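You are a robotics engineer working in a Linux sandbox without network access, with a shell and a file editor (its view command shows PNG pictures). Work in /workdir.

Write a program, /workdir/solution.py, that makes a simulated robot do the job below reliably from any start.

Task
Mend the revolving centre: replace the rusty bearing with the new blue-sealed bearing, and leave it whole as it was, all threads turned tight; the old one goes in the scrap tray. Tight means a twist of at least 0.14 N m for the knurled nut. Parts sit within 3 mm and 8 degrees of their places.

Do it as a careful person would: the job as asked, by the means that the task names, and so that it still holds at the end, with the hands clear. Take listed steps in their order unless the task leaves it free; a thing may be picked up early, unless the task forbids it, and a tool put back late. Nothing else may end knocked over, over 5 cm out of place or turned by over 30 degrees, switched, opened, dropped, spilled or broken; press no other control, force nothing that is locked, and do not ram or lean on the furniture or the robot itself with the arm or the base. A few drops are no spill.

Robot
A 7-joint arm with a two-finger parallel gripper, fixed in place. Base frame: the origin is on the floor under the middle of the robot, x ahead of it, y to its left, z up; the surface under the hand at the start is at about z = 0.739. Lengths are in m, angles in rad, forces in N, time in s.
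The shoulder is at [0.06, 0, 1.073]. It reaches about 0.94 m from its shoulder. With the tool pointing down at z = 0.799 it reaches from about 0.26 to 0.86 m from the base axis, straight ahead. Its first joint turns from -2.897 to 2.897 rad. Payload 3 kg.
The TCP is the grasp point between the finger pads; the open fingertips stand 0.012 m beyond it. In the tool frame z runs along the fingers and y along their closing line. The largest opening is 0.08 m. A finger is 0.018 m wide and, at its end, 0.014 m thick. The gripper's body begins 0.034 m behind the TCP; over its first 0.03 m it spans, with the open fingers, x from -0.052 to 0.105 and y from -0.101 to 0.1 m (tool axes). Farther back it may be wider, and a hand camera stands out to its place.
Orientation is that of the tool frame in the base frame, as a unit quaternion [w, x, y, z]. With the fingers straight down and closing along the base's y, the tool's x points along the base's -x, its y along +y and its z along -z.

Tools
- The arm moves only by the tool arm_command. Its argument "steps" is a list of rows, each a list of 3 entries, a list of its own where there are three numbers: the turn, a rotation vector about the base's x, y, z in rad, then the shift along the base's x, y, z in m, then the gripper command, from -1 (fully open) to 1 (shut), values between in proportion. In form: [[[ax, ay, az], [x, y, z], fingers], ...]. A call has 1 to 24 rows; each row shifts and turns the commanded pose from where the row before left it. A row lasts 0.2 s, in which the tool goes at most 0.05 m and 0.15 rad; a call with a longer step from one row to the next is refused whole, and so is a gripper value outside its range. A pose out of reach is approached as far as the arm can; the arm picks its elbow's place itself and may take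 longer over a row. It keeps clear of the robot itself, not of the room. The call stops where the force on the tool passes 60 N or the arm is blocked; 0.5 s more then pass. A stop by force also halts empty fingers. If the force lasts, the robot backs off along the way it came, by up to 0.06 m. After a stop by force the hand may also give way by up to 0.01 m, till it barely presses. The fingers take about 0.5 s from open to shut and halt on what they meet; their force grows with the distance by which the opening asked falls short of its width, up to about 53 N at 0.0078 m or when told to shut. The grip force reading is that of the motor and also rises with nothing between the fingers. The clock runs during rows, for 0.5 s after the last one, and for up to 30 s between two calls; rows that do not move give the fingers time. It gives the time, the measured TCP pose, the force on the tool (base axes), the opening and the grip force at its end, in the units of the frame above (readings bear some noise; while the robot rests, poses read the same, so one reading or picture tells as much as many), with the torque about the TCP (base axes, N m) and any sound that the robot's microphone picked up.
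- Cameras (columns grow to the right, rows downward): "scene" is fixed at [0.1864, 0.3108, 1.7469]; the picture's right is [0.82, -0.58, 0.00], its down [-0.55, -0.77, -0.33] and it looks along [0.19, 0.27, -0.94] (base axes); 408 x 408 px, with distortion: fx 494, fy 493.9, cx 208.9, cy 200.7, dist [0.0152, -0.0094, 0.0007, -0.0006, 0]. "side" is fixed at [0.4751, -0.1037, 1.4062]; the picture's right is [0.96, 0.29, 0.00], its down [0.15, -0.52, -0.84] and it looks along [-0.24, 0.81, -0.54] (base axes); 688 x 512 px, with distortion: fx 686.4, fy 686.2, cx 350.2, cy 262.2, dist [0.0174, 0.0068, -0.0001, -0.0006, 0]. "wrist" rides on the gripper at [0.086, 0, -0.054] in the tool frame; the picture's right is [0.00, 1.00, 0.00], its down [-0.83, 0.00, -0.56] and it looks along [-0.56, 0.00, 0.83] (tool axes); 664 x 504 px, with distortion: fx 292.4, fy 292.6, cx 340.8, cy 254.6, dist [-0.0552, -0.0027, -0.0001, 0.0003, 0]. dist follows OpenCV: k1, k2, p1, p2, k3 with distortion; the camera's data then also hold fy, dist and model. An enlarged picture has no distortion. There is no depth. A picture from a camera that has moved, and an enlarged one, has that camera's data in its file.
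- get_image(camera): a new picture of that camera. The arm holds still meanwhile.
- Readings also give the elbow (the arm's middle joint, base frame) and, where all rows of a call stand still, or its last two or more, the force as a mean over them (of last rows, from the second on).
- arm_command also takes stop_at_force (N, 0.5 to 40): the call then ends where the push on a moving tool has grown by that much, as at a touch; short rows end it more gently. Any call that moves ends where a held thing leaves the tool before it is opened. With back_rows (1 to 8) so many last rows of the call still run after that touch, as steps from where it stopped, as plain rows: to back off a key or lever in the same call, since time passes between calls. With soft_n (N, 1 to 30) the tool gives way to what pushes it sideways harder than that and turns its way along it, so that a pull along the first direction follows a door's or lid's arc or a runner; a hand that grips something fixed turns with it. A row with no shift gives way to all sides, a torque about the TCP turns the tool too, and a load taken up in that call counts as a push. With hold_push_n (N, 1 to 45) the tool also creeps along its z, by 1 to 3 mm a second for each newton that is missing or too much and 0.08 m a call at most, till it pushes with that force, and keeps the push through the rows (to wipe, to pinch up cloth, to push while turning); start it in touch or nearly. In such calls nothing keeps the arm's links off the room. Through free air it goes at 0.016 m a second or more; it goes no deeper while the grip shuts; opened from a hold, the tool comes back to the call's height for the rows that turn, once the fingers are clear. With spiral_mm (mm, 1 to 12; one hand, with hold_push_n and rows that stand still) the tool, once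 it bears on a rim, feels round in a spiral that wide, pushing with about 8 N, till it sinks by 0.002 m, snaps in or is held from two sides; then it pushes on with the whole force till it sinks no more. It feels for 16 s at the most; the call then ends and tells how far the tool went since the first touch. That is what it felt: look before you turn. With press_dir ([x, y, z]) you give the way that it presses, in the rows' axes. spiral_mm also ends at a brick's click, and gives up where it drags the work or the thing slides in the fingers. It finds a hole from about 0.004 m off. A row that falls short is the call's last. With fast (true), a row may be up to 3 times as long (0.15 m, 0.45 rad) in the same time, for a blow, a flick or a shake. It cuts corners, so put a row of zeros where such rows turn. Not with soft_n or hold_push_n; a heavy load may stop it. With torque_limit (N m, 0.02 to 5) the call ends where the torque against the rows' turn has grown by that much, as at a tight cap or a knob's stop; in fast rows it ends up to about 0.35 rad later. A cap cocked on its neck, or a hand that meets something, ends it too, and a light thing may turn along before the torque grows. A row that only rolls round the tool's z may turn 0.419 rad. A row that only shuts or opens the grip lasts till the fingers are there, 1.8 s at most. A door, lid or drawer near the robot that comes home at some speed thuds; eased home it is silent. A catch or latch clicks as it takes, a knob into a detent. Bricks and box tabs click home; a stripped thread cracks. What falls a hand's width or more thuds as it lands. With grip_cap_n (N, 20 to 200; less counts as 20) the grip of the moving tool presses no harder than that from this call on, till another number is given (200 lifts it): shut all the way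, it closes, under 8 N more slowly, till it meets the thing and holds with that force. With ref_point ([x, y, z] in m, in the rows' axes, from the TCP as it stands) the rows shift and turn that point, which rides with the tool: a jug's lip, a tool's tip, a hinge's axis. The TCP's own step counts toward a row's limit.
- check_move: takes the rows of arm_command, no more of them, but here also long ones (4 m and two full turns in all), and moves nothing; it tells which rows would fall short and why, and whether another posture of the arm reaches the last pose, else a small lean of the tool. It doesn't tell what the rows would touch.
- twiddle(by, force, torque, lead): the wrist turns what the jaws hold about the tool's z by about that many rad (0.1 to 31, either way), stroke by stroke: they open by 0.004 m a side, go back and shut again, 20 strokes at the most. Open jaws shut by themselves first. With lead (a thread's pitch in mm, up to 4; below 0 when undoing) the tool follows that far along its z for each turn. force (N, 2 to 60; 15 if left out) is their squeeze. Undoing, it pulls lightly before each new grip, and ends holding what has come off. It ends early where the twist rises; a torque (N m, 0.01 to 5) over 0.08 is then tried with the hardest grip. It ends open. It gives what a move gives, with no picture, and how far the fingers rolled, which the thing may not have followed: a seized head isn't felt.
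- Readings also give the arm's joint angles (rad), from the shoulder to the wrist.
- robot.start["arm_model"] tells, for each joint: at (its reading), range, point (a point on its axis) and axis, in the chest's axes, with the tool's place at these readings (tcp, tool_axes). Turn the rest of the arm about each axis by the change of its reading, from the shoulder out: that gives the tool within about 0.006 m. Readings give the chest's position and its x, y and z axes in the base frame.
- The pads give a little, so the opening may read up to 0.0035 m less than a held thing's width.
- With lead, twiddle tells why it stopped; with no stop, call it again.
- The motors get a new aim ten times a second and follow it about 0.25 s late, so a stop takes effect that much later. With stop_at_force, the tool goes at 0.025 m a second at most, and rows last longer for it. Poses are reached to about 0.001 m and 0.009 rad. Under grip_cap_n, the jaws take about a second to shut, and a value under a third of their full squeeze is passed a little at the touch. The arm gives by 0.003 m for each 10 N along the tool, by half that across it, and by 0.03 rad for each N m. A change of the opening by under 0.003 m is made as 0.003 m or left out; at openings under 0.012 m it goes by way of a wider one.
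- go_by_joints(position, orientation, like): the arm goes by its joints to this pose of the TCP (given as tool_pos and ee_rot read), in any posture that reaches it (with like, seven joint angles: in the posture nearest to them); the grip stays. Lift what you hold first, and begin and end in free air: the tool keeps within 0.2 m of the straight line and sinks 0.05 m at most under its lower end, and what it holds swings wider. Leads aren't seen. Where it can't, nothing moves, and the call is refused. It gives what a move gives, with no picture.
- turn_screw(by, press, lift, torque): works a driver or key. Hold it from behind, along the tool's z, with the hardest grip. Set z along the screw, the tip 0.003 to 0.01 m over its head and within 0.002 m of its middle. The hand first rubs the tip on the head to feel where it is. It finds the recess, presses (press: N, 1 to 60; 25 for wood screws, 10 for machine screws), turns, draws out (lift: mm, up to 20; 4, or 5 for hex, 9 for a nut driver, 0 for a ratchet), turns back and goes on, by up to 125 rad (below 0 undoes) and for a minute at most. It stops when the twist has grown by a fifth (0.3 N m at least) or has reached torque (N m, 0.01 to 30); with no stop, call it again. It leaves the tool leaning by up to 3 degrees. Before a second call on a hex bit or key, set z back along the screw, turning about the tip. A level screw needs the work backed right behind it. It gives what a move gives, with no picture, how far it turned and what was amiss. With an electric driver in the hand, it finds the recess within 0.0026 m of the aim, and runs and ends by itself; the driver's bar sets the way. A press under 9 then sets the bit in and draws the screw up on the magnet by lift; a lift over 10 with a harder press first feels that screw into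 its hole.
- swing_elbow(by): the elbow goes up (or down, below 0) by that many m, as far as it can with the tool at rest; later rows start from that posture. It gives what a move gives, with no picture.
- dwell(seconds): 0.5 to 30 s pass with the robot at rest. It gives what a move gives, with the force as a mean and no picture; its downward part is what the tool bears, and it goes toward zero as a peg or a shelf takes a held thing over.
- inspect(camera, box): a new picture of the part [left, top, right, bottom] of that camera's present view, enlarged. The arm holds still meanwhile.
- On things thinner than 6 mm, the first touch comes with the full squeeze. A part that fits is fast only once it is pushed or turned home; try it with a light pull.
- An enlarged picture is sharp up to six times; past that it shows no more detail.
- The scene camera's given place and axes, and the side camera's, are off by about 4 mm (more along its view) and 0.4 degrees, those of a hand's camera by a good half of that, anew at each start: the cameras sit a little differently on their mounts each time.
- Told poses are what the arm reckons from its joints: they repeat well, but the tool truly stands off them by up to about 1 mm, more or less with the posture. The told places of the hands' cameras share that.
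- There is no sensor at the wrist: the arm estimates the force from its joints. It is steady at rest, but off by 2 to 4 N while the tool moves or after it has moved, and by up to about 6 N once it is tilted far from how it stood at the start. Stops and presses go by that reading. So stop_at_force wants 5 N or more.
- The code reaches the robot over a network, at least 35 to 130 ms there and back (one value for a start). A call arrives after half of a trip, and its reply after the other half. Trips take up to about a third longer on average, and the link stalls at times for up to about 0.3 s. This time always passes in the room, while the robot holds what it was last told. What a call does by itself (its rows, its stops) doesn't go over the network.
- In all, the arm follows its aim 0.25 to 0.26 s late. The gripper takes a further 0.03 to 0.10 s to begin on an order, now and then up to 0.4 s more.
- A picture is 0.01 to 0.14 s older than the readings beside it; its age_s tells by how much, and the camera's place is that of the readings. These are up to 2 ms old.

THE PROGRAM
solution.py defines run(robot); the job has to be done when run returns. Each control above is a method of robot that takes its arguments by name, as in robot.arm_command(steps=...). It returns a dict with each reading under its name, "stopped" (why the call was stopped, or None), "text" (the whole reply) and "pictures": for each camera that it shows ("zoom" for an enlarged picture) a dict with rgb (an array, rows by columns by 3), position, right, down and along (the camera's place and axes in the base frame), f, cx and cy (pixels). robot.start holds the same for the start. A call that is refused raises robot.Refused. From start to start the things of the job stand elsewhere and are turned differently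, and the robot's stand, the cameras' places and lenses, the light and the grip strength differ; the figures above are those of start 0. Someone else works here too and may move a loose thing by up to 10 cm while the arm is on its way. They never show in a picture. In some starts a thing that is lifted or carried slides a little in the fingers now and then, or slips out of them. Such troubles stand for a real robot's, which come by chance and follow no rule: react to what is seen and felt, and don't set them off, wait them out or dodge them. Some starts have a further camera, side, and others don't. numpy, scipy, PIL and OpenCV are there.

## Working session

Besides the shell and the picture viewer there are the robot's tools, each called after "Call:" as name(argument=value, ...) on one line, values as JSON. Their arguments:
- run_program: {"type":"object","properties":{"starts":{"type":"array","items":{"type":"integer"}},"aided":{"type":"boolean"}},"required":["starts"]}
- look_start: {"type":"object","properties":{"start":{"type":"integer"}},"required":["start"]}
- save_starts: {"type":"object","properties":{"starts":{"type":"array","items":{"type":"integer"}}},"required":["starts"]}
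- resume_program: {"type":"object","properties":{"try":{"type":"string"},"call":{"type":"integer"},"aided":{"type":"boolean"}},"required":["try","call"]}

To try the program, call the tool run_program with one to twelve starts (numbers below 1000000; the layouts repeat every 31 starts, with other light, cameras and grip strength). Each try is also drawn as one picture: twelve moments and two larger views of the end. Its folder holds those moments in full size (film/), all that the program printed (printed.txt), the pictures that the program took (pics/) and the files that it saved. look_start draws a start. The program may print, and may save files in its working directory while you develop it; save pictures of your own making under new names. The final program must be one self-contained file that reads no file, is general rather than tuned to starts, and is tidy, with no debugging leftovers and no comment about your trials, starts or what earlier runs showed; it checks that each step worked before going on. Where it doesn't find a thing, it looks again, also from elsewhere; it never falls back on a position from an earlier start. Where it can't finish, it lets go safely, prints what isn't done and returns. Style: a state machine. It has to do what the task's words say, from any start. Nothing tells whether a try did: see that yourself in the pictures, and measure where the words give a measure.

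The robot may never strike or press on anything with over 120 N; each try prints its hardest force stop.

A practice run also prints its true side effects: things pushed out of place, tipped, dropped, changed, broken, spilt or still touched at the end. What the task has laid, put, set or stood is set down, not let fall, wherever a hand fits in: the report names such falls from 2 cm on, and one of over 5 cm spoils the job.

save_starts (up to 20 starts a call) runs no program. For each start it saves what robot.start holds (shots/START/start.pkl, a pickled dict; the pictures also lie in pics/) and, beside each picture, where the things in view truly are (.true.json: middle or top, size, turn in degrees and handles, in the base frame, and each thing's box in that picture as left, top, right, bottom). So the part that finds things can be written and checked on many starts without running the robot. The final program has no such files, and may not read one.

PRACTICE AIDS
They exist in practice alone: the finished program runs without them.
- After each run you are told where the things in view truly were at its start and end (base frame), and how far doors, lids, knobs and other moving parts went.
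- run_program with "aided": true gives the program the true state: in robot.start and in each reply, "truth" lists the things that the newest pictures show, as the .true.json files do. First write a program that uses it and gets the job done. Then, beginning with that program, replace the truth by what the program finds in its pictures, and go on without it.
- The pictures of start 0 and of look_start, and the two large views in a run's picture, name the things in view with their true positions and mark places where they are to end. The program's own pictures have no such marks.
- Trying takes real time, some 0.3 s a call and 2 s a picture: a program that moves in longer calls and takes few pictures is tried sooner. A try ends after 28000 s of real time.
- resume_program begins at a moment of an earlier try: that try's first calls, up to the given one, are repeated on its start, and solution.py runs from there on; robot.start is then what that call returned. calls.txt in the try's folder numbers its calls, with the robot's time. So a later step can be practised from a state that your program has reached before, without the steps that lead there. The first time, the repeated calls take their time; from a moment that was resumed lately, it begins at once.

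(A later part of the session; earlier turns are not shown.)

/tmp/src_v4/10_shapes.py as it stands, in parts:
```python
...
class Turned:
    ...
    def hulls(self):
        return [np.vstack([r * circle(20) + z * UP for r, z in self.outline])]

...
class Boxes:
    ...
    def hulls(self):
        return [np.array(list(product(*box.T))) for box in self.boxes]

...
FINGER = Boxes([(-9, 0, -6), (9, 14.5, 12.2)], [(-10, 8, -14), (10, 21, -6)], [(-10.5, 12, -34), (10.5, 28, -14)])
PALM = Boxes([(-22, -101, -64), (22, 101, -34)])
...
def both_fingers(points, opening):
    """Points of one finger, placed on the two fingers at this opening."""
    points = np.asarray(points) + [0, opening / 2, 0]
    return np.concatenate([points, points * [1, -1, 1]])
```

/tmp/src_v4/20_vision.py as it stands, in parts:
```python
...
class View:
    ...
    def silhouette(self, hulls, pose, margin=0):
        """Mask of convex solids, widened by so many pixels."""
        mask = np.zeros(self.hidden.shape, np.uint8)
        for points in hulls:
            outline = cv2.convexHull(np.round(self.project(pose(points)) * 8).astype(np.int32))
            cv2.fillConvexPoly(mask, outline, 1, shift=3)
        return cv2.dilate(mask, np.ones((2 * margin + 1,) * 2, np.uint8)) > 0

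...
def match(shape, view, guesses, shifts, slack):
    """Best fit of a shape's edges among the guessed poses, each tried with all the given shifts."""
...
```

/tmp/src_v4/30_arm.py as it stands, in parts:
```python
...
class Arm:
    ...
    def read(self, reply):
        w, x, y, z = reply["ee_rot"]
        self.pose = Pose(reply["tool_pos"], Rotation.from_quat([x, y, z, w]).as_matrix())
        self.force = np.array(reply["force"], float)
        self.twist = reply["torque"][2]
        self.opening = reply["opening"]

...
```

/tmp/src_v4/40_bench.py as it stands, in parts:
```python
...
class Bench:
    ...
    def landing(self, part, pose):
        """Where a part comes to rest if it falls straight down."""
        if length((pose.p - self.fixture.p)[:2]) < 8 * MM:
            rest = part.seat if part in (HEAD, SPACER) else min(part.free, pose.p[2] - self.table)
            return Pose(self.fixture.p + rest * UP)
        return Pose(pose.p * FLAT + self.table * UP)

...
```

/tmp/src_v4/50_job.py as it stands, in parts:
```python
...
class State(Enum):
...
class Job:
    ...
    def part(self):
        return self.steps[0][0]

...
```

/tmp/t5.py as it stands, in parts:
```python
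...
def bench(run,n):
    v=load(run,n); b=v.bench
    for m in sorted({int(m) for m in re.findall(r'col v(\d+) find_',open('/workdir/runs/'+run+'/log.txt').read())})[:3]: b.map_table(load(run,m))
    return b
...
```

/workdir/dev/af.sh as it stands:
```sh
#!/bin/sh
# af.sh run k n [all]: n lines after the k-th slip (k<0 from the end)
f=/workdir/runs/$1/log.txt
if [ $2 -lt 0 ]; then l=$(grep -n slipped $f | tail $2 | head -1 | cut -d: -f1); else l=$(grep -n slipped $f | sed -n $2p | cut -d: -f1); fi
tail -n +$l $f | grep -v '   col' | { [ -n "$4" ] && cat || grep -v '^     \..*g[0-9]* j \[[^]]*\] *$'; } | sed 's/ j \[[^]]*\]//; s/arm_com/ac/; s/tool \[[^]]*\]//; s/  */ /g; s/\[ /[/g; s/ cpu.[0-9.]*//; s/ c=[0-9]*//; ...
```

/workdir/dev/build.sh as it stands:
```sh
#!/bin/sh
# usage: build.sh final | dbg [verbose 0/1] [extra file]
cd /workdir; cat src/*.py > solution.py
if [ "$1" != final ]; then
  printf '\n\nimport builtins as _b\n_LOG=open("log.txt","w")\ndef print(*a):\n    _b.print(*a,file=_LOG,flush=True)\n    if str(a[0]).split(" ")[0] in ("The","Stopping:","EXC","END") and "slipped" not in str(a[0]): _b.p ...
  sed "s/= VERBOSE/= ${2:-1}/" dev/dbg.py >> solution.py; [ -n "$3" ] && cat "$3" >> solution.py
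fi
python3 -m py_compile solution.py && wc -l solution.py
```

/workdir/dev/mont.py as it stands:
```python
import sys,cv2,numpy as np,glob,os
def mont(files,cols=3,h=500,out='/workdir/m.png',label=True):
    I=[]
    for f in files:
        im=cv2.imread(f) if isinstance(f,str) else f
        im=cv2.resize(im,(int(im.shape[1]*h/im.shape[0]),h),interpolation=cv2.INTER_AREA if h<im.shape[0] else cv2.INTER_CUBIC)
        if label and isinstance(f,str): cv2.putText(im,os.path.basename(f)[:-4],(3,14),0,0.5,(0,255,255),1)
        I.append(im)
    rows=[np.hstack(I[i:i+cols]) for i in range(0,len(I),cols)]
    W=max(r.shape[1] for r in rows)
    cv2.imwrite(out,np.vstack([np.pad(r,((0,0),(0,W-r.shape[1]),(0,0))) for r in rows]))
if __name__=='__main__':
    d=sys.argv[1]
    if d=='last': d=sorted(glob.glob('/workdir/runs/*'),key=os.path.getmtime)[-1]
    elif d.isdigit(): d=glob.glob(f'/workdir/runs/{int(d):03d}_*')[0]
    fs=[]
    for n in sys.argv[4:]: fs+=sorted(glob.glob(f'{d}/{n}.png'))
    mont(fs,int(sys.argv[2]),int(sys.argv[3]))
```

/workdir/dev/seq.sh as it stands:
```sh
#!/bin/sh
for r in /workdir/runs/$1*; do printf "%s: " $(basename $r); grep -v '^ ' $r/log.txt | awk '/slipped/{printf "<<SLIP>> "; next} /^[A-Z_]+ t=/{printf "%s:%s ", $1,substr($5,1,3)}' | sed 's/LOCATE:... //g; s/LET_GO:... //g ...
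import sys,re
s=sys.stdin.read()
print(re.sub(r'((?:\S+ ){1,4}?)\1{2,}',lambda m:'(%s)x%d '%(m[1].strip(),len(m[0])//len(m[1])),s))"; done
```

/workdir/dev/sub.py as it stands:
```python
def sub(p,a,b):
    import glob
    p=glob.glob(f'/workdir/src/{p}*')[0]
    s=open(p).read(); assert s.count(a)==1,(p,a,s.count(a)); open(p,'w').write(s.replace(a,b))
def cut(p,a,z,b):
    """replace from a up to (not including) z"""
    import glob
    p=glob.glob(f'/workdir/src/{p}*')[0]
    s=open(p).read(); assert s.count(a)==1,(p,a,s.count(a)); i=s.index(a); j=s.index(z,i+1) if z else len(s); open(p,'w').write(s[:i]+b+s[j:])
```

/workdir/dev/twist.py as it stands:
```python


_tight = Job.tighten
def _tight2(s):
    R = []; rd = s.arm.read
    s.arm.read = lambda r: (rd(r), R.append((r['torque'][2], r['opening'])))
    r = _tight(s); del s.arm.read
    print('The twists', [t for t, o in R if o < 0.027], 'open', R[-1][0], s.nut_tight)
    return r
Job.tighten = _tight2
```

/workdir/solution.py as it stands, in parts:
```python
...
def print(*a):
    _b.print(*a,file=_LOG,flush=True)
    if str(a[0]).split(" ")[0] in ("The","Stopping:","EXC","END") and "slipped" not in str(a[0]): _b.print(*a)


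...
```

Call:
run_program(starts=[1000,1001,1002,1003,1004,1005,1006,1007,1008,1009,1010,1011])

```text
start 1000: the program ran to its end; ended at 518 s after 370 calls; force stops 0; side effects: none; picture: runs/033_start1000/film.png
truly, at the start (base frame, m): blue-sealed bearing middle [0.424, 0.691, 0.739], turned -31.0 degrees; centre head middle [0.335, 0.677, 0.841], turned -32.0 degrees; scrap top [0.609, 0.55, 0.739], turned -32.0 degrees
truly, at the end (base frame, m): blue-sealed bearing middle [0.335, 0.678, 0.806], turned -13.0 degrees; centre head middle [0.335, 0.677, 0.841], turned 31.0 degrees; rusty bearing middle [0.614, 0.555, 0.745], turned -24.0 degrees; scrap top [0.609, 0.55, 0.739], turned -32.0 degrees; scrap tray middle [0.609, 0.55, 0.751], turned -32.0 degrees
The twists [0.03, 0.14, 0.12, 0.13, 0.17, 0.26, 0.42] open 0.09 True
The revolving centre is mended.
END t=518 left 0 fixture [334.4 677.3 734. ]

start 1001: the program ran to its end; ended at 521 s after 366 calls; force stops 0; side effects: none; picture: runs/033_start1001/film.png
truly, at the start (base frame, m): blue-sealed bearing middle [0.483, 0.502, 0.751], turned -134.0 degrees; centre head middle [0.452, 0.606, 0.852], turned -54.0 degrees; scrap top [0.553, 0.366, 0.751], turned 155.0 degrees
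truly, at the end (base frame, m): blue-sealed bearing middle [0.452, 0.606, 0.818], turned -118.0 degrees; centre head middle [0.452, 0.606, 0.852], turned 10.0 degrees; rusty bearing middle [0.553, 0.368, 0.757], turned -75.0 degrees; scrap top [0.553, 0.366, 0.751], turned 155.0 degrees; scrap tray middle [0.553, 0.366, 0.762], turned 155.0 degrees; centre leaflet middle [0.671, 0.649, 0.878], turned -57.0 degrees
The twists [-0.09, 0.17, 0.06, 0.0, 0.01, 0.01, -0.01, 0.04, 0.04, 0.07, 0.11, 0.22] open -0.06 True
The revolving centre is mended.
END t=521 left 0 fixture [452.3 605.8 745.3]

start 1002: the program ran to its end; ended at 718 s after 481 calls; force stops 0; side effects: none; picture: runs/033_start1002/film.png
truly, at the start (base frame, m): blue-sealed bearing middle [0.418, 0.422, 0.737], turned -34.0 degrees; centre head middle [0.454, 0.663, 0.839], turned -60.0 degrees; scrap top [0.562, 0.508, 0.737], turned 102.0 degrees
truly, at the end (base frame, m): thrust washer middle [0.454, 0.663, 0.796], turned -75.0 degrees; blue-sealed bearing middle [0.454, 0.663, 0.804], turned -24.0 degrees; centre head middle [0.454, 0.663, 0.839], turned 114.0 degrees; rusty bearing middle [0.57, 0.508, 0.743], turned -61.0 degrees; scrap top [0.562, 0.508, 0.737], turned 102.0 degrees; scrap tray middle [0.562, 0.508, 0.749], turned 102.0 degrees
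The twists [-0.19, 0.03, 0.27] open -0.07 True
The revolving centre is mended.
END t=718 left 0 fixture [454.2 661.9 731.4]

start 1003: the program ran to its end; ended at 513 s after 368 calls; force stops 0; side effects: none; picture: runs/033_start1003/film.png
truly, at the start (base frame, m): blue-sealed bearing middle [0.499, 0.538, 0.749], turned 89.0 degrees; centre head middle [0.418, 0.608, 0.85], turned -53.0 degrees; scrap top [0.632, 0.394, 0.749], turned -53.0 degrees
truly, at the end (base frame, m): blue-sealed bearing middle [0.418, 0.609, 0.816], turned 83.0 degrees; centre head middle [0.418, 0.608, 0.85], turned 11.0 degrees; rusty bearing middle [0.632, 0.397, 0.755], turned -45.0 degrees; scrap top [0.632, 0.394, 0.749], turned -53.0 degrees; scrap tray middle [0.632, 0.394, 0.76], turned -53.0 degrees
The twists [0.1, 0.23, 0.23, 0.29, 0.28, 0.29, 0.29, 0.3, 0.29, 0.33, 0.41] open 0.02 True
The revolving centre is mended.
END t=513 left 0 fixture [417.3 608.2 742.8]

start 1004: the program ran to its end; ended at 633 s after 428 calls; force stops 0; side effects: none; picture: runs/033_start1004/film.png
truly, at the start (base frame, m): blue-sealed bearing middle [0.255, 0.653, 0.743], turned -156.0 degrees; centre head middle [0.252, 0.762, 0.844], turned -35.0 degrees; scrap top [0.52, 0.622, 0.743], turned -35.0 degrees
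truly, at the end (base frame, m): blue-sealed bearing middle [0.252, 0.762, 0.81], turned -154.0 degrees; centre head middle [0.252, 0.762, 0.844], turned -66.0 degrees; rusty bearing middle [0.522, 0.626, 0.749], turned -26.0 degrees; scrap top [0.52, 0.622, 0.743], turned -35.0 degrees; scrap tray middle [0.52, 0.622, 0.754], turned -35.0 degrees
The twists [0.18, 0.48] open 0.1 True
The revolving centre is mended.
END t=633 left 0 fixture [251.7 761.9 736.9]

start 1005: the program ran to its end; ended at 538 s after 373 calls; force stops 0; side effects: none; picture: runs/033_start1005/film.png
truly, at the start (base frame, m): blue-sealed bearing middle [0.215, 0.596, 0.742], turned 13.0 degrees; centre head middle [0.054, 0.706, 0.843], turned -8.0 degrees; scrap top [0.357, 0.706, 0.742], turned -8.0 degrees
truly, at the end (base frame, m): blue-sealed bearing middle [0.055, 0.706, 0.809], turned 36.0 degrees; centre head middle [0.055, 0.706, 0.843], turned 55.0 degrees; rusty bearing middle [0.358, 0.712, 0.748], turned 1.0 degrees; scrap top [0.357, 0.706, 0.742], turned -8.0 degrees; scrap tray middle [0.357, 0.706, 0.753], turned -8.0 degrees
The twists [0.23, 0.36, 0.37, 0.32, 0.32, 0.31, 0.69] open 0.18 True
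The revolving centre is mended.
END t=538 left 0 fixture [ 54.7 705.6 736.3]

start 1006: the program ran to its end; ended at 544 s after 384 calls; force stops 0; side effects: none; picture: runs/033_start1006/film.png
truly, at the start (base frame, m): blue-sealed bearing middle [0.42, 0.348, 0.755], turned 2.0 degrees; centre head middle [0.463, 0.552, 0.857], turned -59.0 degrees; scrap top [0.651, 0.315, 0.755], turned -59.0 degrees
truly, at the end (base frame, m): blue-sealed bearing middle [0.463, 0.552, 0.822], turned 13.0 degrees; centre head middle [0.463, 0.553, 0.857], turned 5.0 degrees; rusty bearing middle [0.656, 0.316, 0.761], turned -85.0 degrees; scrap top [0.651, 0.315, 0.755], turned -59.0 degrees; scrap tray middle [0.651, 0.315, 0.767], turned -59.0 degrees
The twists [0.23, 0.33, 0.35, 0.32, 0.29, 0.33, 0.49, 0.44, 0.45, 0.45, 0.48, 0.5, 0.32] open 0.14 False
The twists [0.06, 0.27, 0.22, 0.22, 0.14, 0.15, 0.35] open 0.07 True
The revolving centre is mended.
END t=544 left 0 fixture [463.4 551.5 749.8]

start 1007: the program ran to its end; ended at 517 s after 369 calls; force stops 0; side effects: none; picture: runs/033_start1007/film.png
truly, at the start (base frame, m): blue-sealed bearing middle [0.215, 0.564, 0.748], turned -161.0 degrees; centre head middle [0.329, 0.716, 0.849], turned -48.0 degrees; scrap top [0.473, 0.611, 0.748], turned 94.0 degrees
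truly, at the end (base frame, m): blue-sealed bearing middle [0.328, 0.716, 0.815], turned -134.0 degrees; centre head middle [0.328, 0.716, 0.849], turned 17.0 degrees; rusty bearing middle [0.476, 0.611, 0.754], turned -61.0 degrees; scrap top [0.473, 0.611, 0.748], turned 94.0 degrees; scrap tray middle [0.473, 0.611, 0.759], turned 94.0 degrees
The twists [-0.23, -0.11, 0.02, 0.05, 0.05, 0.06] open -0.15 True
The revolving centre is mended.
END t=517 left 0 fixture [328.5 715.7 742.3]

start 1008: the program ran to its end; ended at 511 s after 367 calls; force stops 0; side effects: none; picture: runs/033_start1008/film.png
truly, at the start (base frame, m): blue-sealed bearing middle [0.717, -0.011, 0.752], turned 106.0 degrees; centre head middle [0.725, 0.174, 0.853], turned -102.0 degrees; scrap top [0.702, -0.128, 0.752], turned -102.0 degrees; scrap tray middle [0.702, -0.128, 0.763], turned -102.0 degrees
truly, at the end (base frame, m): blue-sealed bearing middle [0.725, 0.174, 0.819], turned 95.0 degrees; centre head middle [0.725, 0.174, 0.853], turned -38.0 degrees; rusty bearing middle [0.703, -0.128, 0.758], turned -127.0 degrees; scrap top [0.702, -0.128, 0.752], turned -102.0 degrees; scrap tray middle [0.702, -0.128, 0.763], turned -102.0 degrees; centre leaflet middle [0.948, 0.005, 0.878], turned -98.0 degrees
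The twists [0.03, 0.23, 0.5] open 0.06 True
The revolving centre is mended.
END t=511 left 0 fixture [724.9 173.5 745.9]

start 1009: the program ran to its end; ended at 567 s after 404 calls; force stops 0; side effects: none; picture: runs/033_start1009/film.png
truly, at the start (base frame, m): blue-sealed bearing middle [0.139, 0.841, 0.739], turned -137.0 degrees; centre head middle [0.107, 0.774, 0.84], turned -32.0 degrees; scrap top [0.383, 0.65, 0.739], turned -32.0 degrees
truly, at the end (base frame, m): blue-sealed bearing middle [0.107, 0.774, 0.806], turned -57.0 degrees; centre head middle [0.107, 0.774, 0.84], turned -37.0 degrees; rusty bearing middle [0.385, 0.654, 0.745], turned -55.0 degrees; scrap top [0.383, 0.65, 0.739], turned -32.0 degrees; scrap tray middle [0.383, 0.65, 0.75], turned -32.0 degrees
The twists [-0.1, 0.06, 0.31] open 0.04 True
The revolving centre is mended.
END t=568 left 0 fixture [107.  774.4 733.4]

start 1010: the program ran to its end; ended at 550 s after 375 calls; force stops 0; side effects: none; picture: runs/033_start1010/film.png
truly, at the start (base frame, m): blue-sealed bearing middle [0.675, 0.303, 0.738], turned 143.0 degrees; centre head middle [0.615, 0.485, 0.839], turned -77.0 degrees; scrap top [0.53, 0.273, 0.738], turned -21.0 degrees; scrap tray middle [0.53, 0.273, 0.749], turned -21.0 degrees
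truly, at the end (base frame, m): thrust washer middle [0.615, 0.485, 0.796], turned -69.0 degrees; blue-sealed bearing middle [0.615, 0.485, 0.805], turned -172.0 degrees; centre head middle [0.615, 0.485, 0.839], turned -14.0 degrees; rusty bearing middle [0.533, 0.273, 0.744], turned -57.0 degrees; scrap top [0.53, 0.273, 0.738], turned -21.0 degrees; scrap tray middle [0.53, 0.273, 0.749], turned -21.0 degrees; centre leaflet middle [0.82, 0.454, 0.865], turned -86.0 degrees
The twists [0.12, 0.26, 0.46] open 0.05 True
The revolving centre is mended.
END t=550 left 0 fixture [614.8 485.  732.4]

start 1011: the program ran to its end; ended at 585 s after 396 calls; force stops 0; side effects: none; picture: runs/033_start1011/film.png
truly, at the start (base frame, m): blue-sealed bearing middle [0.245, 0.684, 0.745], turned 8.0 degrees; centre head middle [0.18, 0.756, 0.846], turned -34.0 degrees; scrap top [0.376, 0.638, 0.745], turned 102.0 degrees
truly, at the end (base frame, m): blue-sealed bearing middle [0.18, 0.756, 0.812], turned -47.0 degrees; centre head middle [0.18, 0.756, 0.847], turned 32.0 degrees; rusty bearing middle [0.377, 0.639, 0.751], turned -51.0 degrees; scrap top [0.376, 0.638, 0.745], turned 102.0 degrees; scrap tray middle [0.376, 0.638, 0.756], turned 102.0 degrees
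The twists [-0.06, 0.15, 0.41] open -0.06 True
The revolving centre is mended.
END t=585 left 0 fixture [179.6 755.3 739.3]
```

```bash
cd /workdir; dev/seq.sh 033; grep -h '^OFFER_UP\|^TIGHTEN' runs/03[012]*/log.txt | grep 'tilt 1[0-9][0-9]' | awk '{print $1,$5}' | sort | uniq -c
```

```text
033_start1000: -hea -knu -red -spa -rus +blu +spa +red +knu +hea OK
033_start1001: -hea -knu -red -spa -rus +blu +spa +red +knu +hea OK
033_start1002: -hea -knu -red -spa -rus +blu +spa +red +knu S G:hea offer !! (S G:hea DRAG:hea)x3 S G:hea down +hea OK
033_start1003: -hea -knu -red -spa -rus +blu +spa +red +knu +hea OK
033_start1004: -hea !! S G:hea down -knu -red -spa -rus +blu G:spa offer !! S +spa +red +knu G:hea offer !! +hea OK
033_start1005: -hea -knu -red -spa -rus +blu +spa +red +knu +hea OK
033_start1006: -hea -knu -red -spa -rus +blu +spa +red +knu TIGHTEN:knu +hea OK
033_start1007: -hea -knu -red -spa -rus +blu +spa +red +knu +hea OK
033_start1008: -hea -knu -red -spa -rus +blu +spa +red +knu +hea OK
033_start1009: -hea -knu -red -spa -rus G:blu DRAG:blu G:blu down +blu +spa +red G:knu offer !! +knu +hea OK
033_start1010: -hea -knu -red -spa -rus +blu +spa +red +knu +hea OK
033_start1011: -hea -knu -red -spa -rus +blu +spa +red +knu +hea OK
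      3 OFFER_UP blue-sealed
      6 OFFER_UP knurled
      5 OFFER_UP red-sealed
      5 OFFER_UP spacer
      3 TIGHTEN knurled
```

View /workdir/runs/033_start1002/film.png

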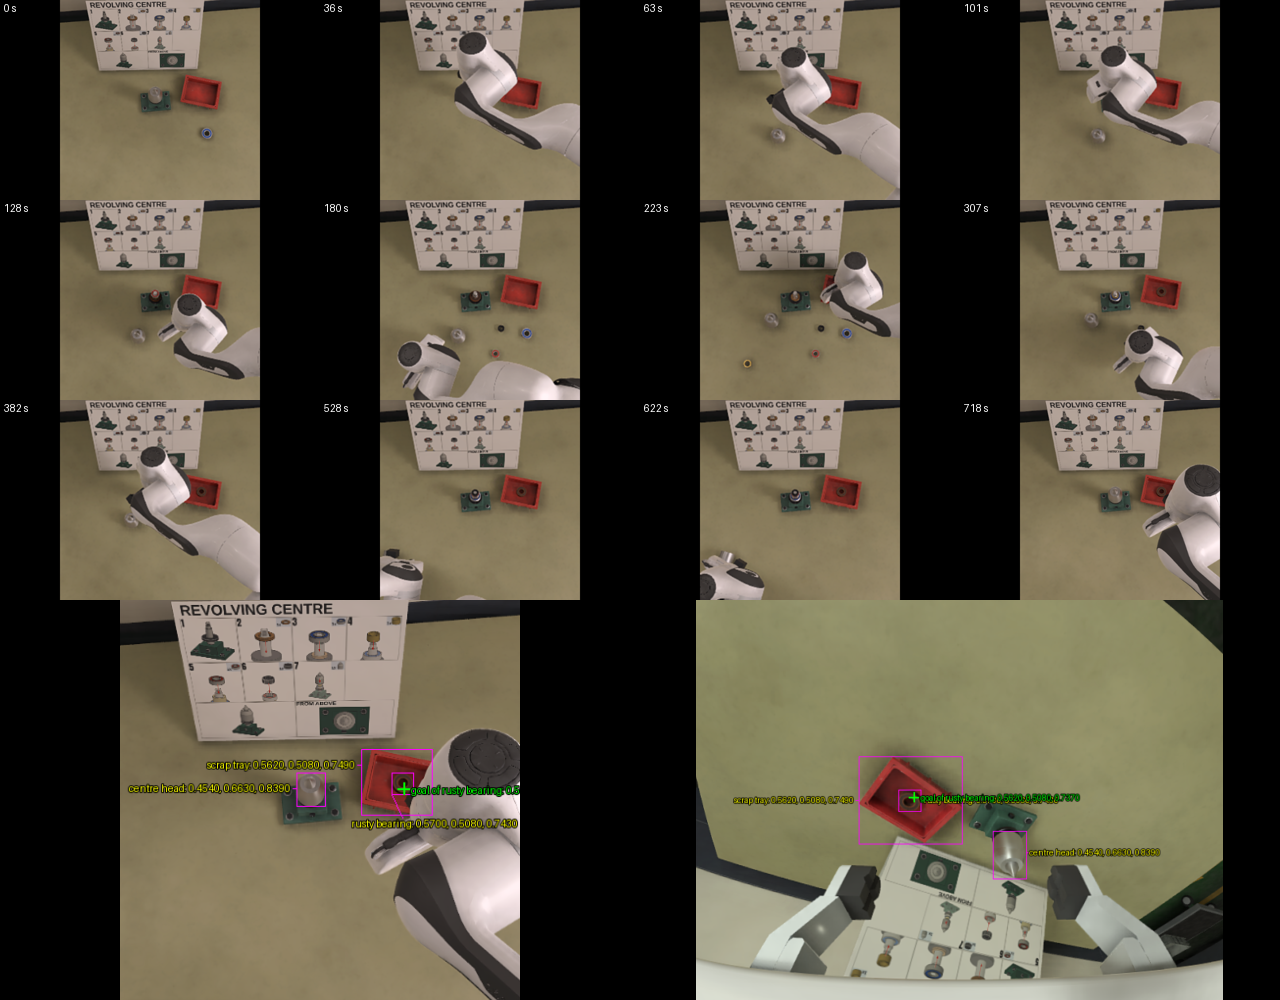

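```bash
cd /workdir && W=150 dev/af.sh 033_start1002 -1 900 all | grep -v 'lying 0.[0-4]\|along_spindle\|LET_GO\|go_by\| ac 1 ' | sed 's/stopped in row/st/' | head -70
```

```text
The head slipped out of the fingers.
 . 357 ac 2 t502.2 [-51.6 23.4 222.7] lag [-0.4 -0.4 0.1] F [-1.4 0.7 -0.5] Tz -0.15 o32.0 g0 
LOCATE t=502 head FITTED 
 . 358 ac 4 t503.7 [-51. 23.7 150.8] lag [-0.7 0.4 -0.1] F [0.6 -0.3 -0.5] Tz -0.14 o79.9 g0 
 fit v57 fits_near_by 0.10 mid [-39.4 17.5 30.4] tilt 7.2
SEARCH t=504 head FITTED 
 . 360 ac 9 t506.5 [-67.6 -219.4 326.1] lag [0.6 -0.4 0.5] F [-0.8 -1. -0.9] Tz -0.03 o79.9 g0 
 fit v59 fits_lying 0.81 mid [115.6 -156.7 12.4] tilt 0.3
 fit v64 fits_lying 0.77 mid [-354.4 185.3 26.1] tilt 89.6
LOCATE t=508 head FITTED 
 . 369 ac 13 t523.5 [-356.2 125.5 123.4] lag [-1. -0.1 -0.3] F [0.6 -0.1 0.8] Tz -0.11 o79.9 g0 
 fit v65 fits_near_by 0.77 mid [-355.8 188.8 26. ] tilt 90.0
GRIP t=524 head FITTED 
DRAG t=524 head FITTED 
 . 371 ac 14 t527.9 [-336. 145.2 79.8] lag [-0.7 0.5 -0.2] F [0. -0.5 -0.4] Tz 0.03 o79.9 g0 
 . 375 ac 9 t532.5 [-337.2 146.4 67.2] lag [0.5 -0.7 -4.1] F [-0.6 -3.3 5.3] Tz 0.17 o79.9 g0 
 . 376 ac 11 t535.2 [-336.2 95.9 63.8] lag [-0.5 -0.2 -0.7] F [1.3 -1.2 -1. ] Tz -0.06 o79.9 g0 
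 . 377 ac 2 t536.2 [-336. 96.5 104.6] lag [-0.2 -0.6 -0.8] F [1.7 -1.3 -1.1] Tz -0.03 o79.9 g0 
LOCATE t=536 head FITTED 
 . 378 ac 13 t539.4 [-355.8 108.6 88.8] lag [-0.5 -0.2 -0.7] F [0.5 -1.2 -0.7] Tz 0.09 o79.9 g0 
 fit v66 fits_near_by 0.33 mid [-352.2 161.3 30.2] tilt 84.8
 . 380 ac 10 t542.4 [-356.4 108.4 89.3] lag [0.1 -0. -1.2] F [0.1 -0.5 0.4] Tz 0.09 o79.9 g0 
 fit v67 fits_near_by 0.22 mid [-344.2 155.3 11.3] tilt 89.9
SEARCH t=542 head FITTED 
 . 382 ac 15 t546.5 [-66.9 -219.3 328.1] lag [-0.1 -0.5 -1.5] F [-0.1 -0.5 -0.5] Tz -0.22 o79.9 g0 
 fit v69 fits_lying 0.81 mid [115.7 -156.6 12.2] tilt 0.3
 fit v74 fits_lying 0.68 mid [-351.6 175.1 23.7] tilt 89.8
LOCATE t=548 head FITTED 
 . 391 ac 13 t565.1 [-355.2 115.3 120.8] lag [0.5 -0.1 -0.1] F [-0.1 -0.8 -0.7] Tz 0.02 o79.9 g0 
 fit v75 fits_near_by 0.79 mid [-351. 175.3 26.3] tilt 89.9
GRIP t=565 head FITTED 
DRAG t=565 head FITTED 
 . 393 ac 16 t570.5 [-349.8 127.5 78.4] lag [1.1 0.5 0.9] F [-0.5 -0.8 -1.7] Tz -0.06 o79.9 g0 
 . 395 ac 9 t573.9 [-349.2 129.4 66.9] lag [0.5 -1.4 -4.1] F [-0.1 -1. 4.4] Tz 0.05 o79.9 g0 
 . 396 ac 11 t576.6 [-348.4 78.4 63.4] lag [-0.3 -0.4 -0.6] F [0. -1. -0.3] Tz -0.08 o79.9 g0 
 . 397 ac 2 t577.7 [-348.6 78.7 104.4] lag [0.2 -0.3 -1. ] F [1.3 0.5 0. ] Tz 0.03 o79.9 g0 
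LOCATE t=578 head FITTED 
 . 398 ac 15 t581.4 [-349.8 124.5 87.9] lag [-0.4 -0.2 0.5] F [0.7 -1.2 0.9] Tz -0.12 o79.9 g0 
 fit v76 fits_near_by 0.29 mid [-345. 145.4 32.1] tilt 85.4
 . 400 ac 10 t584.4 [-350. 124.3 88.2] lag [-0.2 0. 0.2] F [-0.5 0.4 0.4] Tz -0.05 o79.9 g0 
 fit v77 fits_near_by 0.17 mid [-335.7 127.8 18.9] tilt 89.3
SEARCH t=584 head FITTED 
 . 402 ac 15 t588.6 [-66.4 -220.2 326.2] lag [-0.6 0.4 0.4] F [-0.8 -0.1 0.5] Tz -0.14 o79.9 g0 
 fit v79 fits_lying 0.82 mid [115.8 -156.4 12.3] tilt 0.3
 fit v84 fits_lying 0.78 mid [-342.2 154.8 23.8] tilt 90.0
LOCATE t=590 head FITTED 
 . 411 ac 14 t606.6 [-344. 125.1 99.7] lag [-0.1 -0.2 0.3] F [-1. -0.6 0. ] Tz -0.20 o79.9 g0 
 . 412 ac 3 t607.8 [-343.9 125.2 85.8] lag [-0.2 -0.3 -0.2] F [-1. -0.3 0.5] Tz 0.19 o79.9 g0 
 fit v85 fits_near_by 0.72 mid [-341.9 154.9 26.6] tilt 90.0
GRIP t=608 head FITTED 
DRAG t=608 head FITTED 
 . 414 ac 16 t613.4 [-340.2 108.2 79.8] lag [0. -0.6 -0.3] F [1. -0.2 -1. ] Tz -0.22 o79.9 g0 
 . 419 ac 9 t618.9 [-340.4 108.9 67. ] lag [0.2 -1.3 -4. ] F [0.2 0.6 4.5] Tz 0.06 o79.9 g0 
 . 420 ac 11 t621.7 [-339.7 58.2 63.9] lag [-0.5 -0.6 -0.9] F [-0.1 -0.6 -1.2] Tz -0.14 o79.9 g0 
 . 421 ac 2 t622.8 [-339.7 58.8 105.2] lag [0. -0.6 -1.3] F [0.1 -1.2 -0.6] Tz -0.12 o79.9 g0 
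LOCATE t=623 head FITTED 
 . 422 ac 15 t626.4 [-340.1 104.7 89.2] lag [-1.1 -0.4 -0.8] F [-0.3 -0.9 -0.3] Tz -0.04 o79.9 g0 
 fit v86 fits_near_by 0.29 mid [-332.5 120.6 32. ] tilt 85.8
 . 424 ac 10 t629.3 [-340.7 104.5 88.9] lag [-0.5 -0.2 -0.5] F [-0.2 -0.2 -0.2] Tz 0.04 o79.9 g0 
 fit v87 fits_near_by 0.26 mid [-333.5 125.1 28.3] tilt 87.6
 . 426 ac 17 t633.7 [-340.9 104.6 89. ] lag [-0.3 -0.3 -0.6] F [-0.1 -1.2 0.2] Tz -0.07 o79.9 g0 
 fit v88 fits_near_by 0.08 mid [-356.1 107.9 37.7] tilt 81.2
SEARCH t=634 head FITTED 
 . 428 ac 14 t637.6 [-67.2 -220.3 327.9] lag [0.2 0.5 -1.3] F [0.4 -0.9 0.2] Tz 0.01 o79.9 g0 
 fit v90 fits_lying 0.82 mid [115.7 -156.6 12.3] tilt 0.4
 fit v95 fits_lying 0.74 mid [-335.8 135.2 24. ] tilt 89.9
LOCATE t=638 head FITTED 
 . 437 ac 13 t653.4 [-338.2 105. 100.1] lag [0.2 0.4 -0.1] F [0.1 -1.7 -0.2] Tz -0.32 o79.9 g0 
 . 438 ac 3 t654.5 [-337.8 105.2 85.5] lag [-0.2 0.2 0.3] F [-0.7 -1.4 0.6] Tz -0.02 o79.9 g0 
 fit v96 fits_near_by 0.72 mid [-335.3 135.7 26.5] tilt 89.9
```

```bash
cd /workdir && cat > /tmp/ed7.py <<'EOF'
import sys; sys.path.insert(0,'/workdir/dev')
from sub import sub,cut
sub('50','''                print(f"The {self.part.name} slipped out of the fingers.")
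                self.bench.places[self.part] = self.bench.landing(self.part, self.arm.pose @ self.hold)
                self.hold, state = None, State.LET_GO
''','''                state = State.SLIPPED
''')
sub('50','''    LET_GO = auto()
''','''    LET_GO = auto()
    SLIPPED = auto()
''')
sub('50','''    def withdraw(self):
''','''    def slipped(self):
        """The part has left the fingers: it is looked for under the hand first."""
        print(f"The {self.part.name} slipped out of the fingers.")
        if self.hold:
            self.bench.places[self.part] = self.bench.landing(self.part, self.arm.pose @ self.hold)
        self.hold = None
        return State.LET_GO

    def withdraw(self):
''')
EOF
python3 /tmp/ed7.py; cat src/*.py | awk 'length>120{print FILENAME": "NR": "length}'; python3 - <<'EOF'
import re,glob,numpy as np,collections
S=collections.defaultdict(list)
for f in glob.glob('/workdir/runs/033*/log.txt')+glob.glob('/workdir/runs/029*/log.txt')+glob.glob('/workdir/runs/032*/log.txt'):
    st=None; first=True
    for l in open(f):
        if l[0]!=' ': w=l.split(); st=w[0]; pt=w[4][:3] if len(w)>4 else ''; first=True
        m=re.match(r'   (col|fit) v\d+ (\w+) ([\d.]+)',l)
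        if m and (m[1]=='col' or st=='SURVEY' and m[2] in('calibrate','find_fixture')): S[m[1],st,m[2]].append(float(m[3]))
        elif m and m[2] in ('measure_hold',): S[st,m[2],pt].append(float(m[3]))
        elif m and first and m[2]=='match_on_spindle' and '032' not in f: S[st,m[2],pt].append(float(m[3])); first=False
for k,v in sorted(S.items()): print(k,len(v),np.sort(v)[:4],np.median(v))
EOF
```

```text
-: 473: 121
('GRIP', 'measure_hold', 'blu') 50 [0.03 0.04 0.04 0.06] 0.875
('GRIP', 'measure_hold', 'hea') 89 [0.53 0.53 0.54 0.6 ] 0.81
('GRIP', 'measure_hold', 'knu') 86 [0.68 0.68 0.7  0.71] 0.81
('GRIP', 'measure_hold', 'red') 76 [0.79 0.8  0.8  0.81] 0.87
('GRIP', 'measure_hold', 'rus') 42 [0.49 0.51 0.74 0.75] 0.82
('GRIP', 'measure_hold', 'spa') 83 [0.74 0.76 0.81 0.82] 0.88
('LOCATE', 'match_on_spindle', 'blu') 12 [0.82 0.83 0.84 0.85] 0.87
('LOCATE', 'match_on_spindle', 'hea') 24 [0.74 0.75 0.76 0.78] 0.82
('LOCATE', 'match_on_spindle', 'knu') 49 [0.64 0.68 0.68 0.68] 0.73
('LOCATE', 'match_on_spindle', 'red') 24 [0.74 0.78 0.8  0.8 ] 0.84
('LOCATE', 'match_on_spindle', 'rus') 12 [0.81 0.82 0.82 0.82] 0.84
('LOCATE', 'match_on_spindle', 'spa') 24 [0.78 0.83 0.84 0.84] 0.89
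('OFFER_UP', 'measure_hold', 'blu') 33 [0.78 0.82 0.83 0.84] 0.87
('OFFER_UP', 'measure_hold', 'hea') 32 [0.63 0.65 0.69 0.69] 0.74
('OFFER_UP', 'measure_hold', 'knu') 33 [0.71 0.71 0.72 0.72] 0.81
('OFFER_UP', 'measure_hold', 'red') 33 [0.79 0.82 0.83 0.84] 0.88
('OFFER_UP', 'measure_hold', 'spa') 32 [0.81 0.82 0.83 0.84] 0.87
('SET_DOWN', 'measure_hold', 'blu') 2 [0.8  0.83] 0.815
('SET_DOWN', 'measure_hold', 'hea') 34 [0.58 0.63 0.7  0.7 ] 0.795
('SET_DOWN', 'measure_hold', 'knu') 32 [0.68 0.77 0.8  0.8 ] 0.845
('SET_DOWN', 'measure_hold', 'red') 28 [0.81 0.81 0.81 0.82] 0.85
('SET_DOWN', 'measure_hold', 'rus') 33 [0.43 0.79 0.8  0.8 ] 0.86
('SET_DOWN', 'measure_hold', 'spa') 31 [0.83 0.84 0.85 0.85] 0.88
('col', 'LOCATE', 'find_tray') 130 [0.77 0.77 0.77 0.78] 0.94
('col', 'SEARCH', 'find_leaflet') 79 [0.   0.   0.25 0.52] 0.65
('col', 'SEARCH', 'find_tray') 158 [0.   0.   0.79 0.79] 0.895
('col', 'SET_DOWN', 'find_tray') 66 [0.66 0.76 0.8  0.83] 0.9
('col', 'SURVEY', 'find_fixture') 87 [0.21 0.29 0.45 0.45] 0.79
('col', 'SURVEY', 'find_leaflet') 37 [0.   0.57 0.57 0.59] 0.66
('col', 'SURVEY', 'find_tray') 72 [0.88 0.89 0.89 0.89] 0.93
('fit', 'SURVEY', 'calibrate') 37 [0.62 0.73 0.73 0.76] 0.88
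('fit', 'SURVEY', 'find_fixture') 46 [0. 0. 0. 0.] 0.84
```

```bash
cd /workdir && grep -H ' calibrate ' runs/0{29,30,31,32,33}*/log.txt | sed 's/runs\///; s/.log.txt//; s/mid.*tool//; s/cpu.*//; s/true.*//' | sort -k5,5 | head -8; cat src/*.py | sed -n 473p; r=$(grep -H ' calibrate 0.62' runs/03*/log.txt | head -1 | cut -d/ -f2); grep calibrate runs/$r/log.txt;  python3 - <<EOF
import sys,glob,re; sys.path.insert(0,'/workdir/dev')
from mont import mont
L=[]
for f in glob.glob('/workdir/runs/03*/log.txt'):
    for m in re.finditer(r'fit v(\d+) calibrate ([\d.]+)',open(f).read()): L.append((m[2],f[:-7]+'f%03d.jpg'%int(m[1])))
mont([x[1] for x in sorted(L)[:3]],3,300)
EOF
```

```text
032_start48:   fit v1 calibrate 0.62  [-0.   0.6  2.1]  
031_start12:   fit v1 calibrate 0.73  [ 1.8 -1.6 -0.3]  
032_start48:   fit v2 calibrate 0.73  [-0.   0.5  2.2]  
033_start1004:   fit v1 calibrate 0.73  [-1.1 -0.6 -2.1]  
030_start8:   fit v1 calibrate 0.76  [-1.   0.6 -0.3]  
032_start43:   fit v1 calibrate 0.76  [ 0.7  1.1 -1.4]  
031_start8:   fit v1 calibrate 0.77  [-1.1  0.6 -0.3]  
033_start1010:   fit v1 calibrate 0.78  [-4.6  0.8 -0.8]  
            view.hidden = view.silhouette([*both_fingers(FINGER.hulls(), self.arm.opening), *PALM.hulls()], view.tool, 2)
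   fit v1 calibrate 0.62 mid [ 195.9  533.5 1055.4] tilt 0.0 tool [-0.   0.6  2.1]  cpu 0.2
   fit v2 calibrate 0.73 mid [ -23.   543.4 1055.6] tilt 0.0 tool [-0.   0.5  2.2]  cpu 0.1
```

View /workdir/m.png

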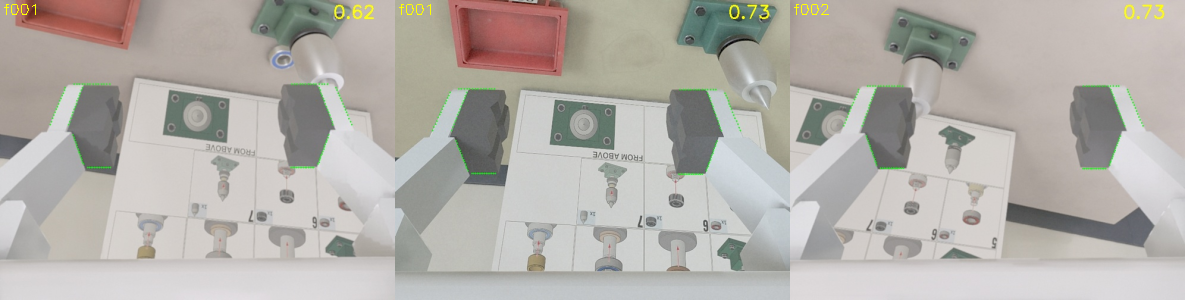

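```bash
cd /workdir && cat > /tmp/ed8.py <<'EOF'
import sys; sys.path.insert(0,'/workdir/dev')
from sub import sub,cut
sub('20','''            view.hidden = view.silhouette([*both_fingers(FINGER.hulls(), self.arm.opening), *PALM.hulls()], view.tool, 2)
''','''            hand = [*both_fingers(FINGER.hulls(), self.arm.opening), *PALM.hulls()]
            view.hidden = view.silhouette(hand, view.tool, 2)
''')
sub('20','return fit.score > 0.7','return fit.score > 0.55')
EOF
python3 /tmp/ed8.py; sed -i 's/s\/LET_GO:... \/\/g;/s\/LET_GO:... \/\/g; s\/SLIPPED:... \/\/g;/' dev/seq.sh; sed -i 's/in ("The","Stopping:","EXC","END") and "slipped" not in str(a\[0\])/in ("The","Stopping:","EXC") and "slipped" not in str(a[0]) and "twists" not in str(a[0])/' dev/build.sh; dev/build.sh dbg 1 dev/twist.py
```

```text
1563 solution.py
```

Call:
run_program(starts=[1012,1013,1014,1015,1016,1017,1018,1019,1020,1021,1022,1023])

```text
start 1012: the program ran to its end; ended at 609 s after 434 calls; force stops 0; side effects: none; picture: runs/034_start1012/film.png
truly, at the start (base frame, m): blue-sealed bearing middle [0.346, 0.624, 0.752], turned 69.0 degrees; centre head middle [0.321, 0.753, 0.853], turned -41.0 degrees; scrap top [0.574, 0.586, 0.752], turned -41.0 degrees
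truly, at the end (base frame, m): blue-sealed bearing middle [0.321, 0.753, 0.819], turned 75.0 degrees; centre head middle [0.322, 0.752, 0.853], turned 22.0 degrees; rusty bearing middle [0.579, 0.59, 0.758], turned -63.0 degrees; scrap top [0.574, 0.586, 0.752], turned -41.0 degrees; scrap tray middle [0.574, 0.586, 0.763], turned -41.0 degrees
The revolving centre is mended.

start 1013: the program ran to its end; ended at 550 s after 369 calls; force stops 0; side effects: none; picture: runs/034_start1013/film.png
truly, at the start (base frame, m): blue-sealed bearing middle [0.419, 0.67, 0.742], turned -98.0 degrees; centre head middle [0.302, 0.757, 0.843], turned -44.0 degrees; scrap top [0.545, 0.577, 0.742], turned -44.0 degrees
truly, at the end (base frame, m): blue-sealed bearing middle [0.302, 0.757, 0.809], turned -56.0 degrees; centre head middle [0.302, 0.757, 0.843], turned 20.0 degrees; rusty bearing middle [0.548, 0.579, 0.748], turned -67.0 degrees; scrap top [0.545, 0.577, 0.742], turned -44.0 degrees; scrap tray middle [0.545, 0.577, 0.753], turned -44.0 degrees
The revolving centre is mended.

start 1014: the program ran to its end; ended at 536 s after 362 calls; force stops 0; side effects: none; picture: runs/034_start1014/film.png
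truly, at the start (base frame, m): blue-sealed bearing middle [0.556, 0.32, 0.75], turned -159.0 degrees; centre head middle [0.587, 0.49, 0.851], turned -78.0 degrees; scrap top [0.664, 0.322, 0.75], turned -81.0 degrees
truly, at the end (base frame, m): blue-sealed bearing middle [0.588, 0.49, 0.817], turned -149.0 degrees; centre head middle [0.587, 0.49, 0.851], turned -46.0 degrees; rusty bearing middle [0.667, 0.322, 0.756], turned -93.0 degrees; scrap top [0.664, 0.322, 0.75], turned -81.0 degrees; scrap tray middle [0.664, 0.322, 0.761], turned -81.0 degrees; centre leaflet middle [0.842, 0.43, 0.877], turned -84.0 degrees
The revolving centre is mended.

start 1015: the program ran to its end; ended at 523 s after 365 calls; force stops 0; side effects: none; picture: runs/034_start1015/film.png
truly, at the start (base frame, m): blue-sealed bearing middle [0.207, 0.521, 0.753], turned 163.0 degrees; centre head middle [0.233, 0.732, 0.855], turned -32.0 degrees; scrap top [0.39, 0.698, 0.753], turned 41.0 degrees
truly, at the end (base frame, m): blue-sealed bearing middle [0.233, 0.732, 0.821], turned -170.0 degrees; centre head middle [0.233, 0.732, 0.855], turned 31.0 degrees; rusty bearing middle [0.393, 0.7, 0.759], turned -13.0 degrees; scrap top [0.39, 0.698, 0.753], turned 41.0 degrees; scrap tray middle [0.39, 0.698, 0.765], turned 41.0 degrees
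The revolving centre is mended.

start 1016: the program ran to its end; ended at 529 s after 363 calls; force stops 0; side effects: none; picture: runs/034_start1016/film.png
truly, at the start (base frame, m): blue-sealed bearing middle [0.43, 0.44, 0.739], turned 108.0 degrees; centre head middle [0.433, 0.606, 0.84], turned -55.0 degrees; scrap top [0.639, 0.385, 0.739], turned -55.0 degrees; scrap tray middle [0.639, 0.385, 0.75], turned -55.0 degrees
truly, at the end (base frame, m): blue-sealed bearing middle [0.433, 0.606, 0.806], turned 147.0 degrees; centre head middle [0.433, 0.607, 0.84], turned -59.0 degrees; rusty bearing middle [0.641, 0.386, 0.745], turned -61.0 degrees; scrap top [0.639, 0.385, 0.739], turned -55.0 degrees; scrap tray middle [0.639, 0.385, 0.75], turned -55.0 degrees
The revolving centre is mended.

start 1017: the program ran to its end; ended at 649 s after 453 calls; force stops 0; side effects: none; picture: runs/034_start1017/film.png
truly, at the start (base frame, m): blue-sealed bearing middle [0.384, 0.597, 0.738], turned -61.0 degrees; centre head middle [0.295, 0.662, 0.84], turned -38.0 degrees; scrap top [0.556, 0.51, 0.738], turned -38.0 degrees
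truly, at the end (base frame, m): blue-sealed bearing middle [0.294, 0.662, 0.805], turned -56.0 degrees; centre head middle [0.294, 0.662, 0.84], turned 23.0 degrees; rusty bearing middle [0.559, 0.509, 0.744], turned -95.0 degrees; scrap top [0.56, 0.508, 0.738], turned -38.0 degrees; scrap tray middle [0.56, 0.508, 0.75], turned -38.0 degrees
The revolving centre is mended.

start 1018: the program ran to its end; ended at 546 s after 377 calls; force stops 0; side effects: none; picture: runs/034_start1018/film.png
truly, at the start (base frame, m): blue-sealed bearing middle [0.348, 0.759, 0.741], turned 49.0 degrees; centre head middle [0.155, 0.794, 0.842], turned -34.0 degrees; scrap top [0.425, 0.657, 0.741], turned -34.0 degrees
truly, at the end (base frame, m): blue-sealed bearing middle [0.155, 0.794, 0.808], turned 94.0 degrees; centre head middle [0.155, 0.794, 0.842], turned 28.0 degrees; rusty bearing middle [0.426, 0.663, 0.747], turned -25.0 degrees; scrap top [0.425, 0.657, 0.741], turned -34.0 degrees; scrap tray middle [0.425, 0.657, 0.752], turned -34.0 degrees
The revolving centre is mended.

start 1019: the program ran to its end; ended at 508 s after 353 calls; force stops 0; side effects: none; picture: runs/034_start1019/film.png
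truly, at the start (base frame, m): blue-sealed bearing middle [0.597, 0.336, 0.75], turned -170.0 degrees; centre head middle [0.58, 0.547, 0.852], turned -42.0 degrees; scrap top [0.705, 0.309, 0.75], turned 50.0 degrees
truly, at the end (base frame, m): blue-sealed bearing middle [0.58, 0.547, 0.817], turned -79.0 degrees; centre head middle [0.58, 0.547, 0.852], turned -9.0 degrees; rusty bearing middle [0.705, 0.311, 0.756], turned -79.0 degrees; scrap top [0.705, 0.309, 0.75], turned 50.0 degrees; scrap tray middle [0.705, 0.309, 0.762], turned 50.0 degrees
The revolving centre is mended.

start 1020: the program ran to its end; ended at 639 s after 430 calls; force stops 0; side effects: none; picture: runs/034_start1020/film.png
truly, at the start (base frame, m): blue-sealed bearing middle [0.534, 0.397, 0.739], turned 17.0 degrees; centre head middle [0.578, 0.491, 0.84], turned -77.0 degrees; scrap top [0.684, 0.207, 0.739], turned -77.0 degrees
truly, at the end (base frame, m): blue-sealed bearing middle [0.578, 0.491, 0.806], turned 82.0 degrees; centre head middle [0.578, 0.491, 0.84], turned -14.0 degrees; rusty bearing middle [0.688, 0.205, 0.745], turned -103.0 degrees; scrap top [0.684, 0.207, 0.739], turned -77.0 degrees; scrap tray middle [0.684, 0.207, 0.75], turned -77.0 degrees; centre leaflet middle [0.813, 0.509, 0.866], turned -85.0 degrees
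The revolving centre is mended.

start 1021: the program ran to its end; ended at 532 s after 367 calls; force stops 0; side effects: none; picture: runs/034_start1021/film.png
truly, at the start (base frame, m): blue-sealed bearing middle [0.558, 0.378, 0.744], turned 123.0 degrees; centre head middle [0.686, 0.419, 0.846], turned -79.0 degrees; scrap top [0.78, 0.131, 0.744], turned -79.0 degrees
truly, at the end (base frame, m): blue-sealed bearing middle [0.686, 0.419, 0.811], turned 151.0 degrees; centre head middle [0.686, 0.419, 0.846], turned -17.0 degrees; rusty bearing middle [0.786, 0.132, 0.75], turned -71.0 degrees; scrap top [0.78, 0.131, 0.744], turned -79.0 degrees; scrap tray middle [0.78, 0.131, 0.756], turned -79.0 degrees
The revolving centre is mended.

start 1022: the program ran to its end; ended at 516 s after 370 calls; force stops 0; side effects: none; picture: runs/034_start1022/film.png
truly, at the start (base frame, m): blue-sealed bearing middle [0.41, 0.586, 0.741], turned 0.0 degrees; centre head middle [0.387, 0.699, 0.842], turned -42.0 degrees; scrap top [0.52, 0.649, 0.741], turned -40.0 degrees
truly, at the end (base frame, m): blue-sealed bearing middle [0.387, 0.699, 0.808], turned 37.0 degrees; centre head middle [0.387, 0.699, 0.842], turned 21.0 degrees; rusty bearing middle [0.516, 0.642, 0.747], turned -53.0 degrees; scrap top [0.52, 0.649, 0.741], turned -40.0 degrees; scrap tray middle [0.52, 0.649, 0.752], turned -40.0 degrees
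The revolving centre is mended.

start 1023: the program ran to its end; ended at 526 s after 378 calls; force stops 0; side effects: none; picture: runs/034_start1023/film.png
truly, at the start (base frame, m): blue-sealed bearing middle [0.473, 0.544, 0.745], turned 137.0 degrees; centre head middle [0.395, 0.627, 0.846], turned -53.0 degrees; scrap top [0.328, 0.523, 0.745], turned -44.0 degrees
truly, at the end (base frame, m): thrust washer middle [0.395, 0.627, 0.803], turned -53.0 degrees; blue-sealed bearing middle [0.395, 0.628, 0.812], turned 111.0 degrees; centre head middle [0.395, 0.628, 0.846], turned 9.0 degrees; rusty bearing middle [0.329, 0.523, 0.751], turned -20.0 degrees; scrap top [0.328, 0.523, 0.745], turned -44.0 degrees; scrap tray middle [0.328, 0.523, 0.756], turned -44.0 degrees
The revolving centre is mended.
```

```bash
cd /workdir; dev/seq.sh 034
```

```text
034_start1012: -hea -knu -red !! S -spa -rus +blu +spa G:red offer !! S +red G:knu offer !! S S +knu +hea OK
034_start1013: -hea -knu -red -spa -rus +blu +spa +red +knu +hea OK
034_start1014: -hea -knu -red -spa -rus +blu +spa +red +knu +hea OK
034_start1015: -hea -knu -red -spa -rus +blu +spa +red +knu +hea OK
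034_start1016: -hea -knu -red -spa -rus +blu +spa +red +knu +hea OK
034_start1017: -hea -knu -red -spa !! S G:spa down -rus !! S G:rus DRAG:rus S G:rus down +blu +spa +red +knu TIGHTEN:knu +hea OK
034_start1018: -hea -knu -red -spa -rus G:blu down +blu +spa +red +knu +hea OK
034_start1019: -hea -knu -red -spa -rus +blu +spa +red +knu +hea OK
034_start1020: -hea -knu -red -spa -rus +blu G:blu press +spa +red G:knu offer !! S +knu +hea OK
034_start1021: -hea -knu -red -spa -rus +blu +spa +red +knu +hea OK
034_start1022: -hea -knu -red -spa -rus +blu +spa +red +knu +hea OK
034_start1023: -hea -knu -red -spa -rus +blu +spa +red +knu S G:hea down +hea OK
```

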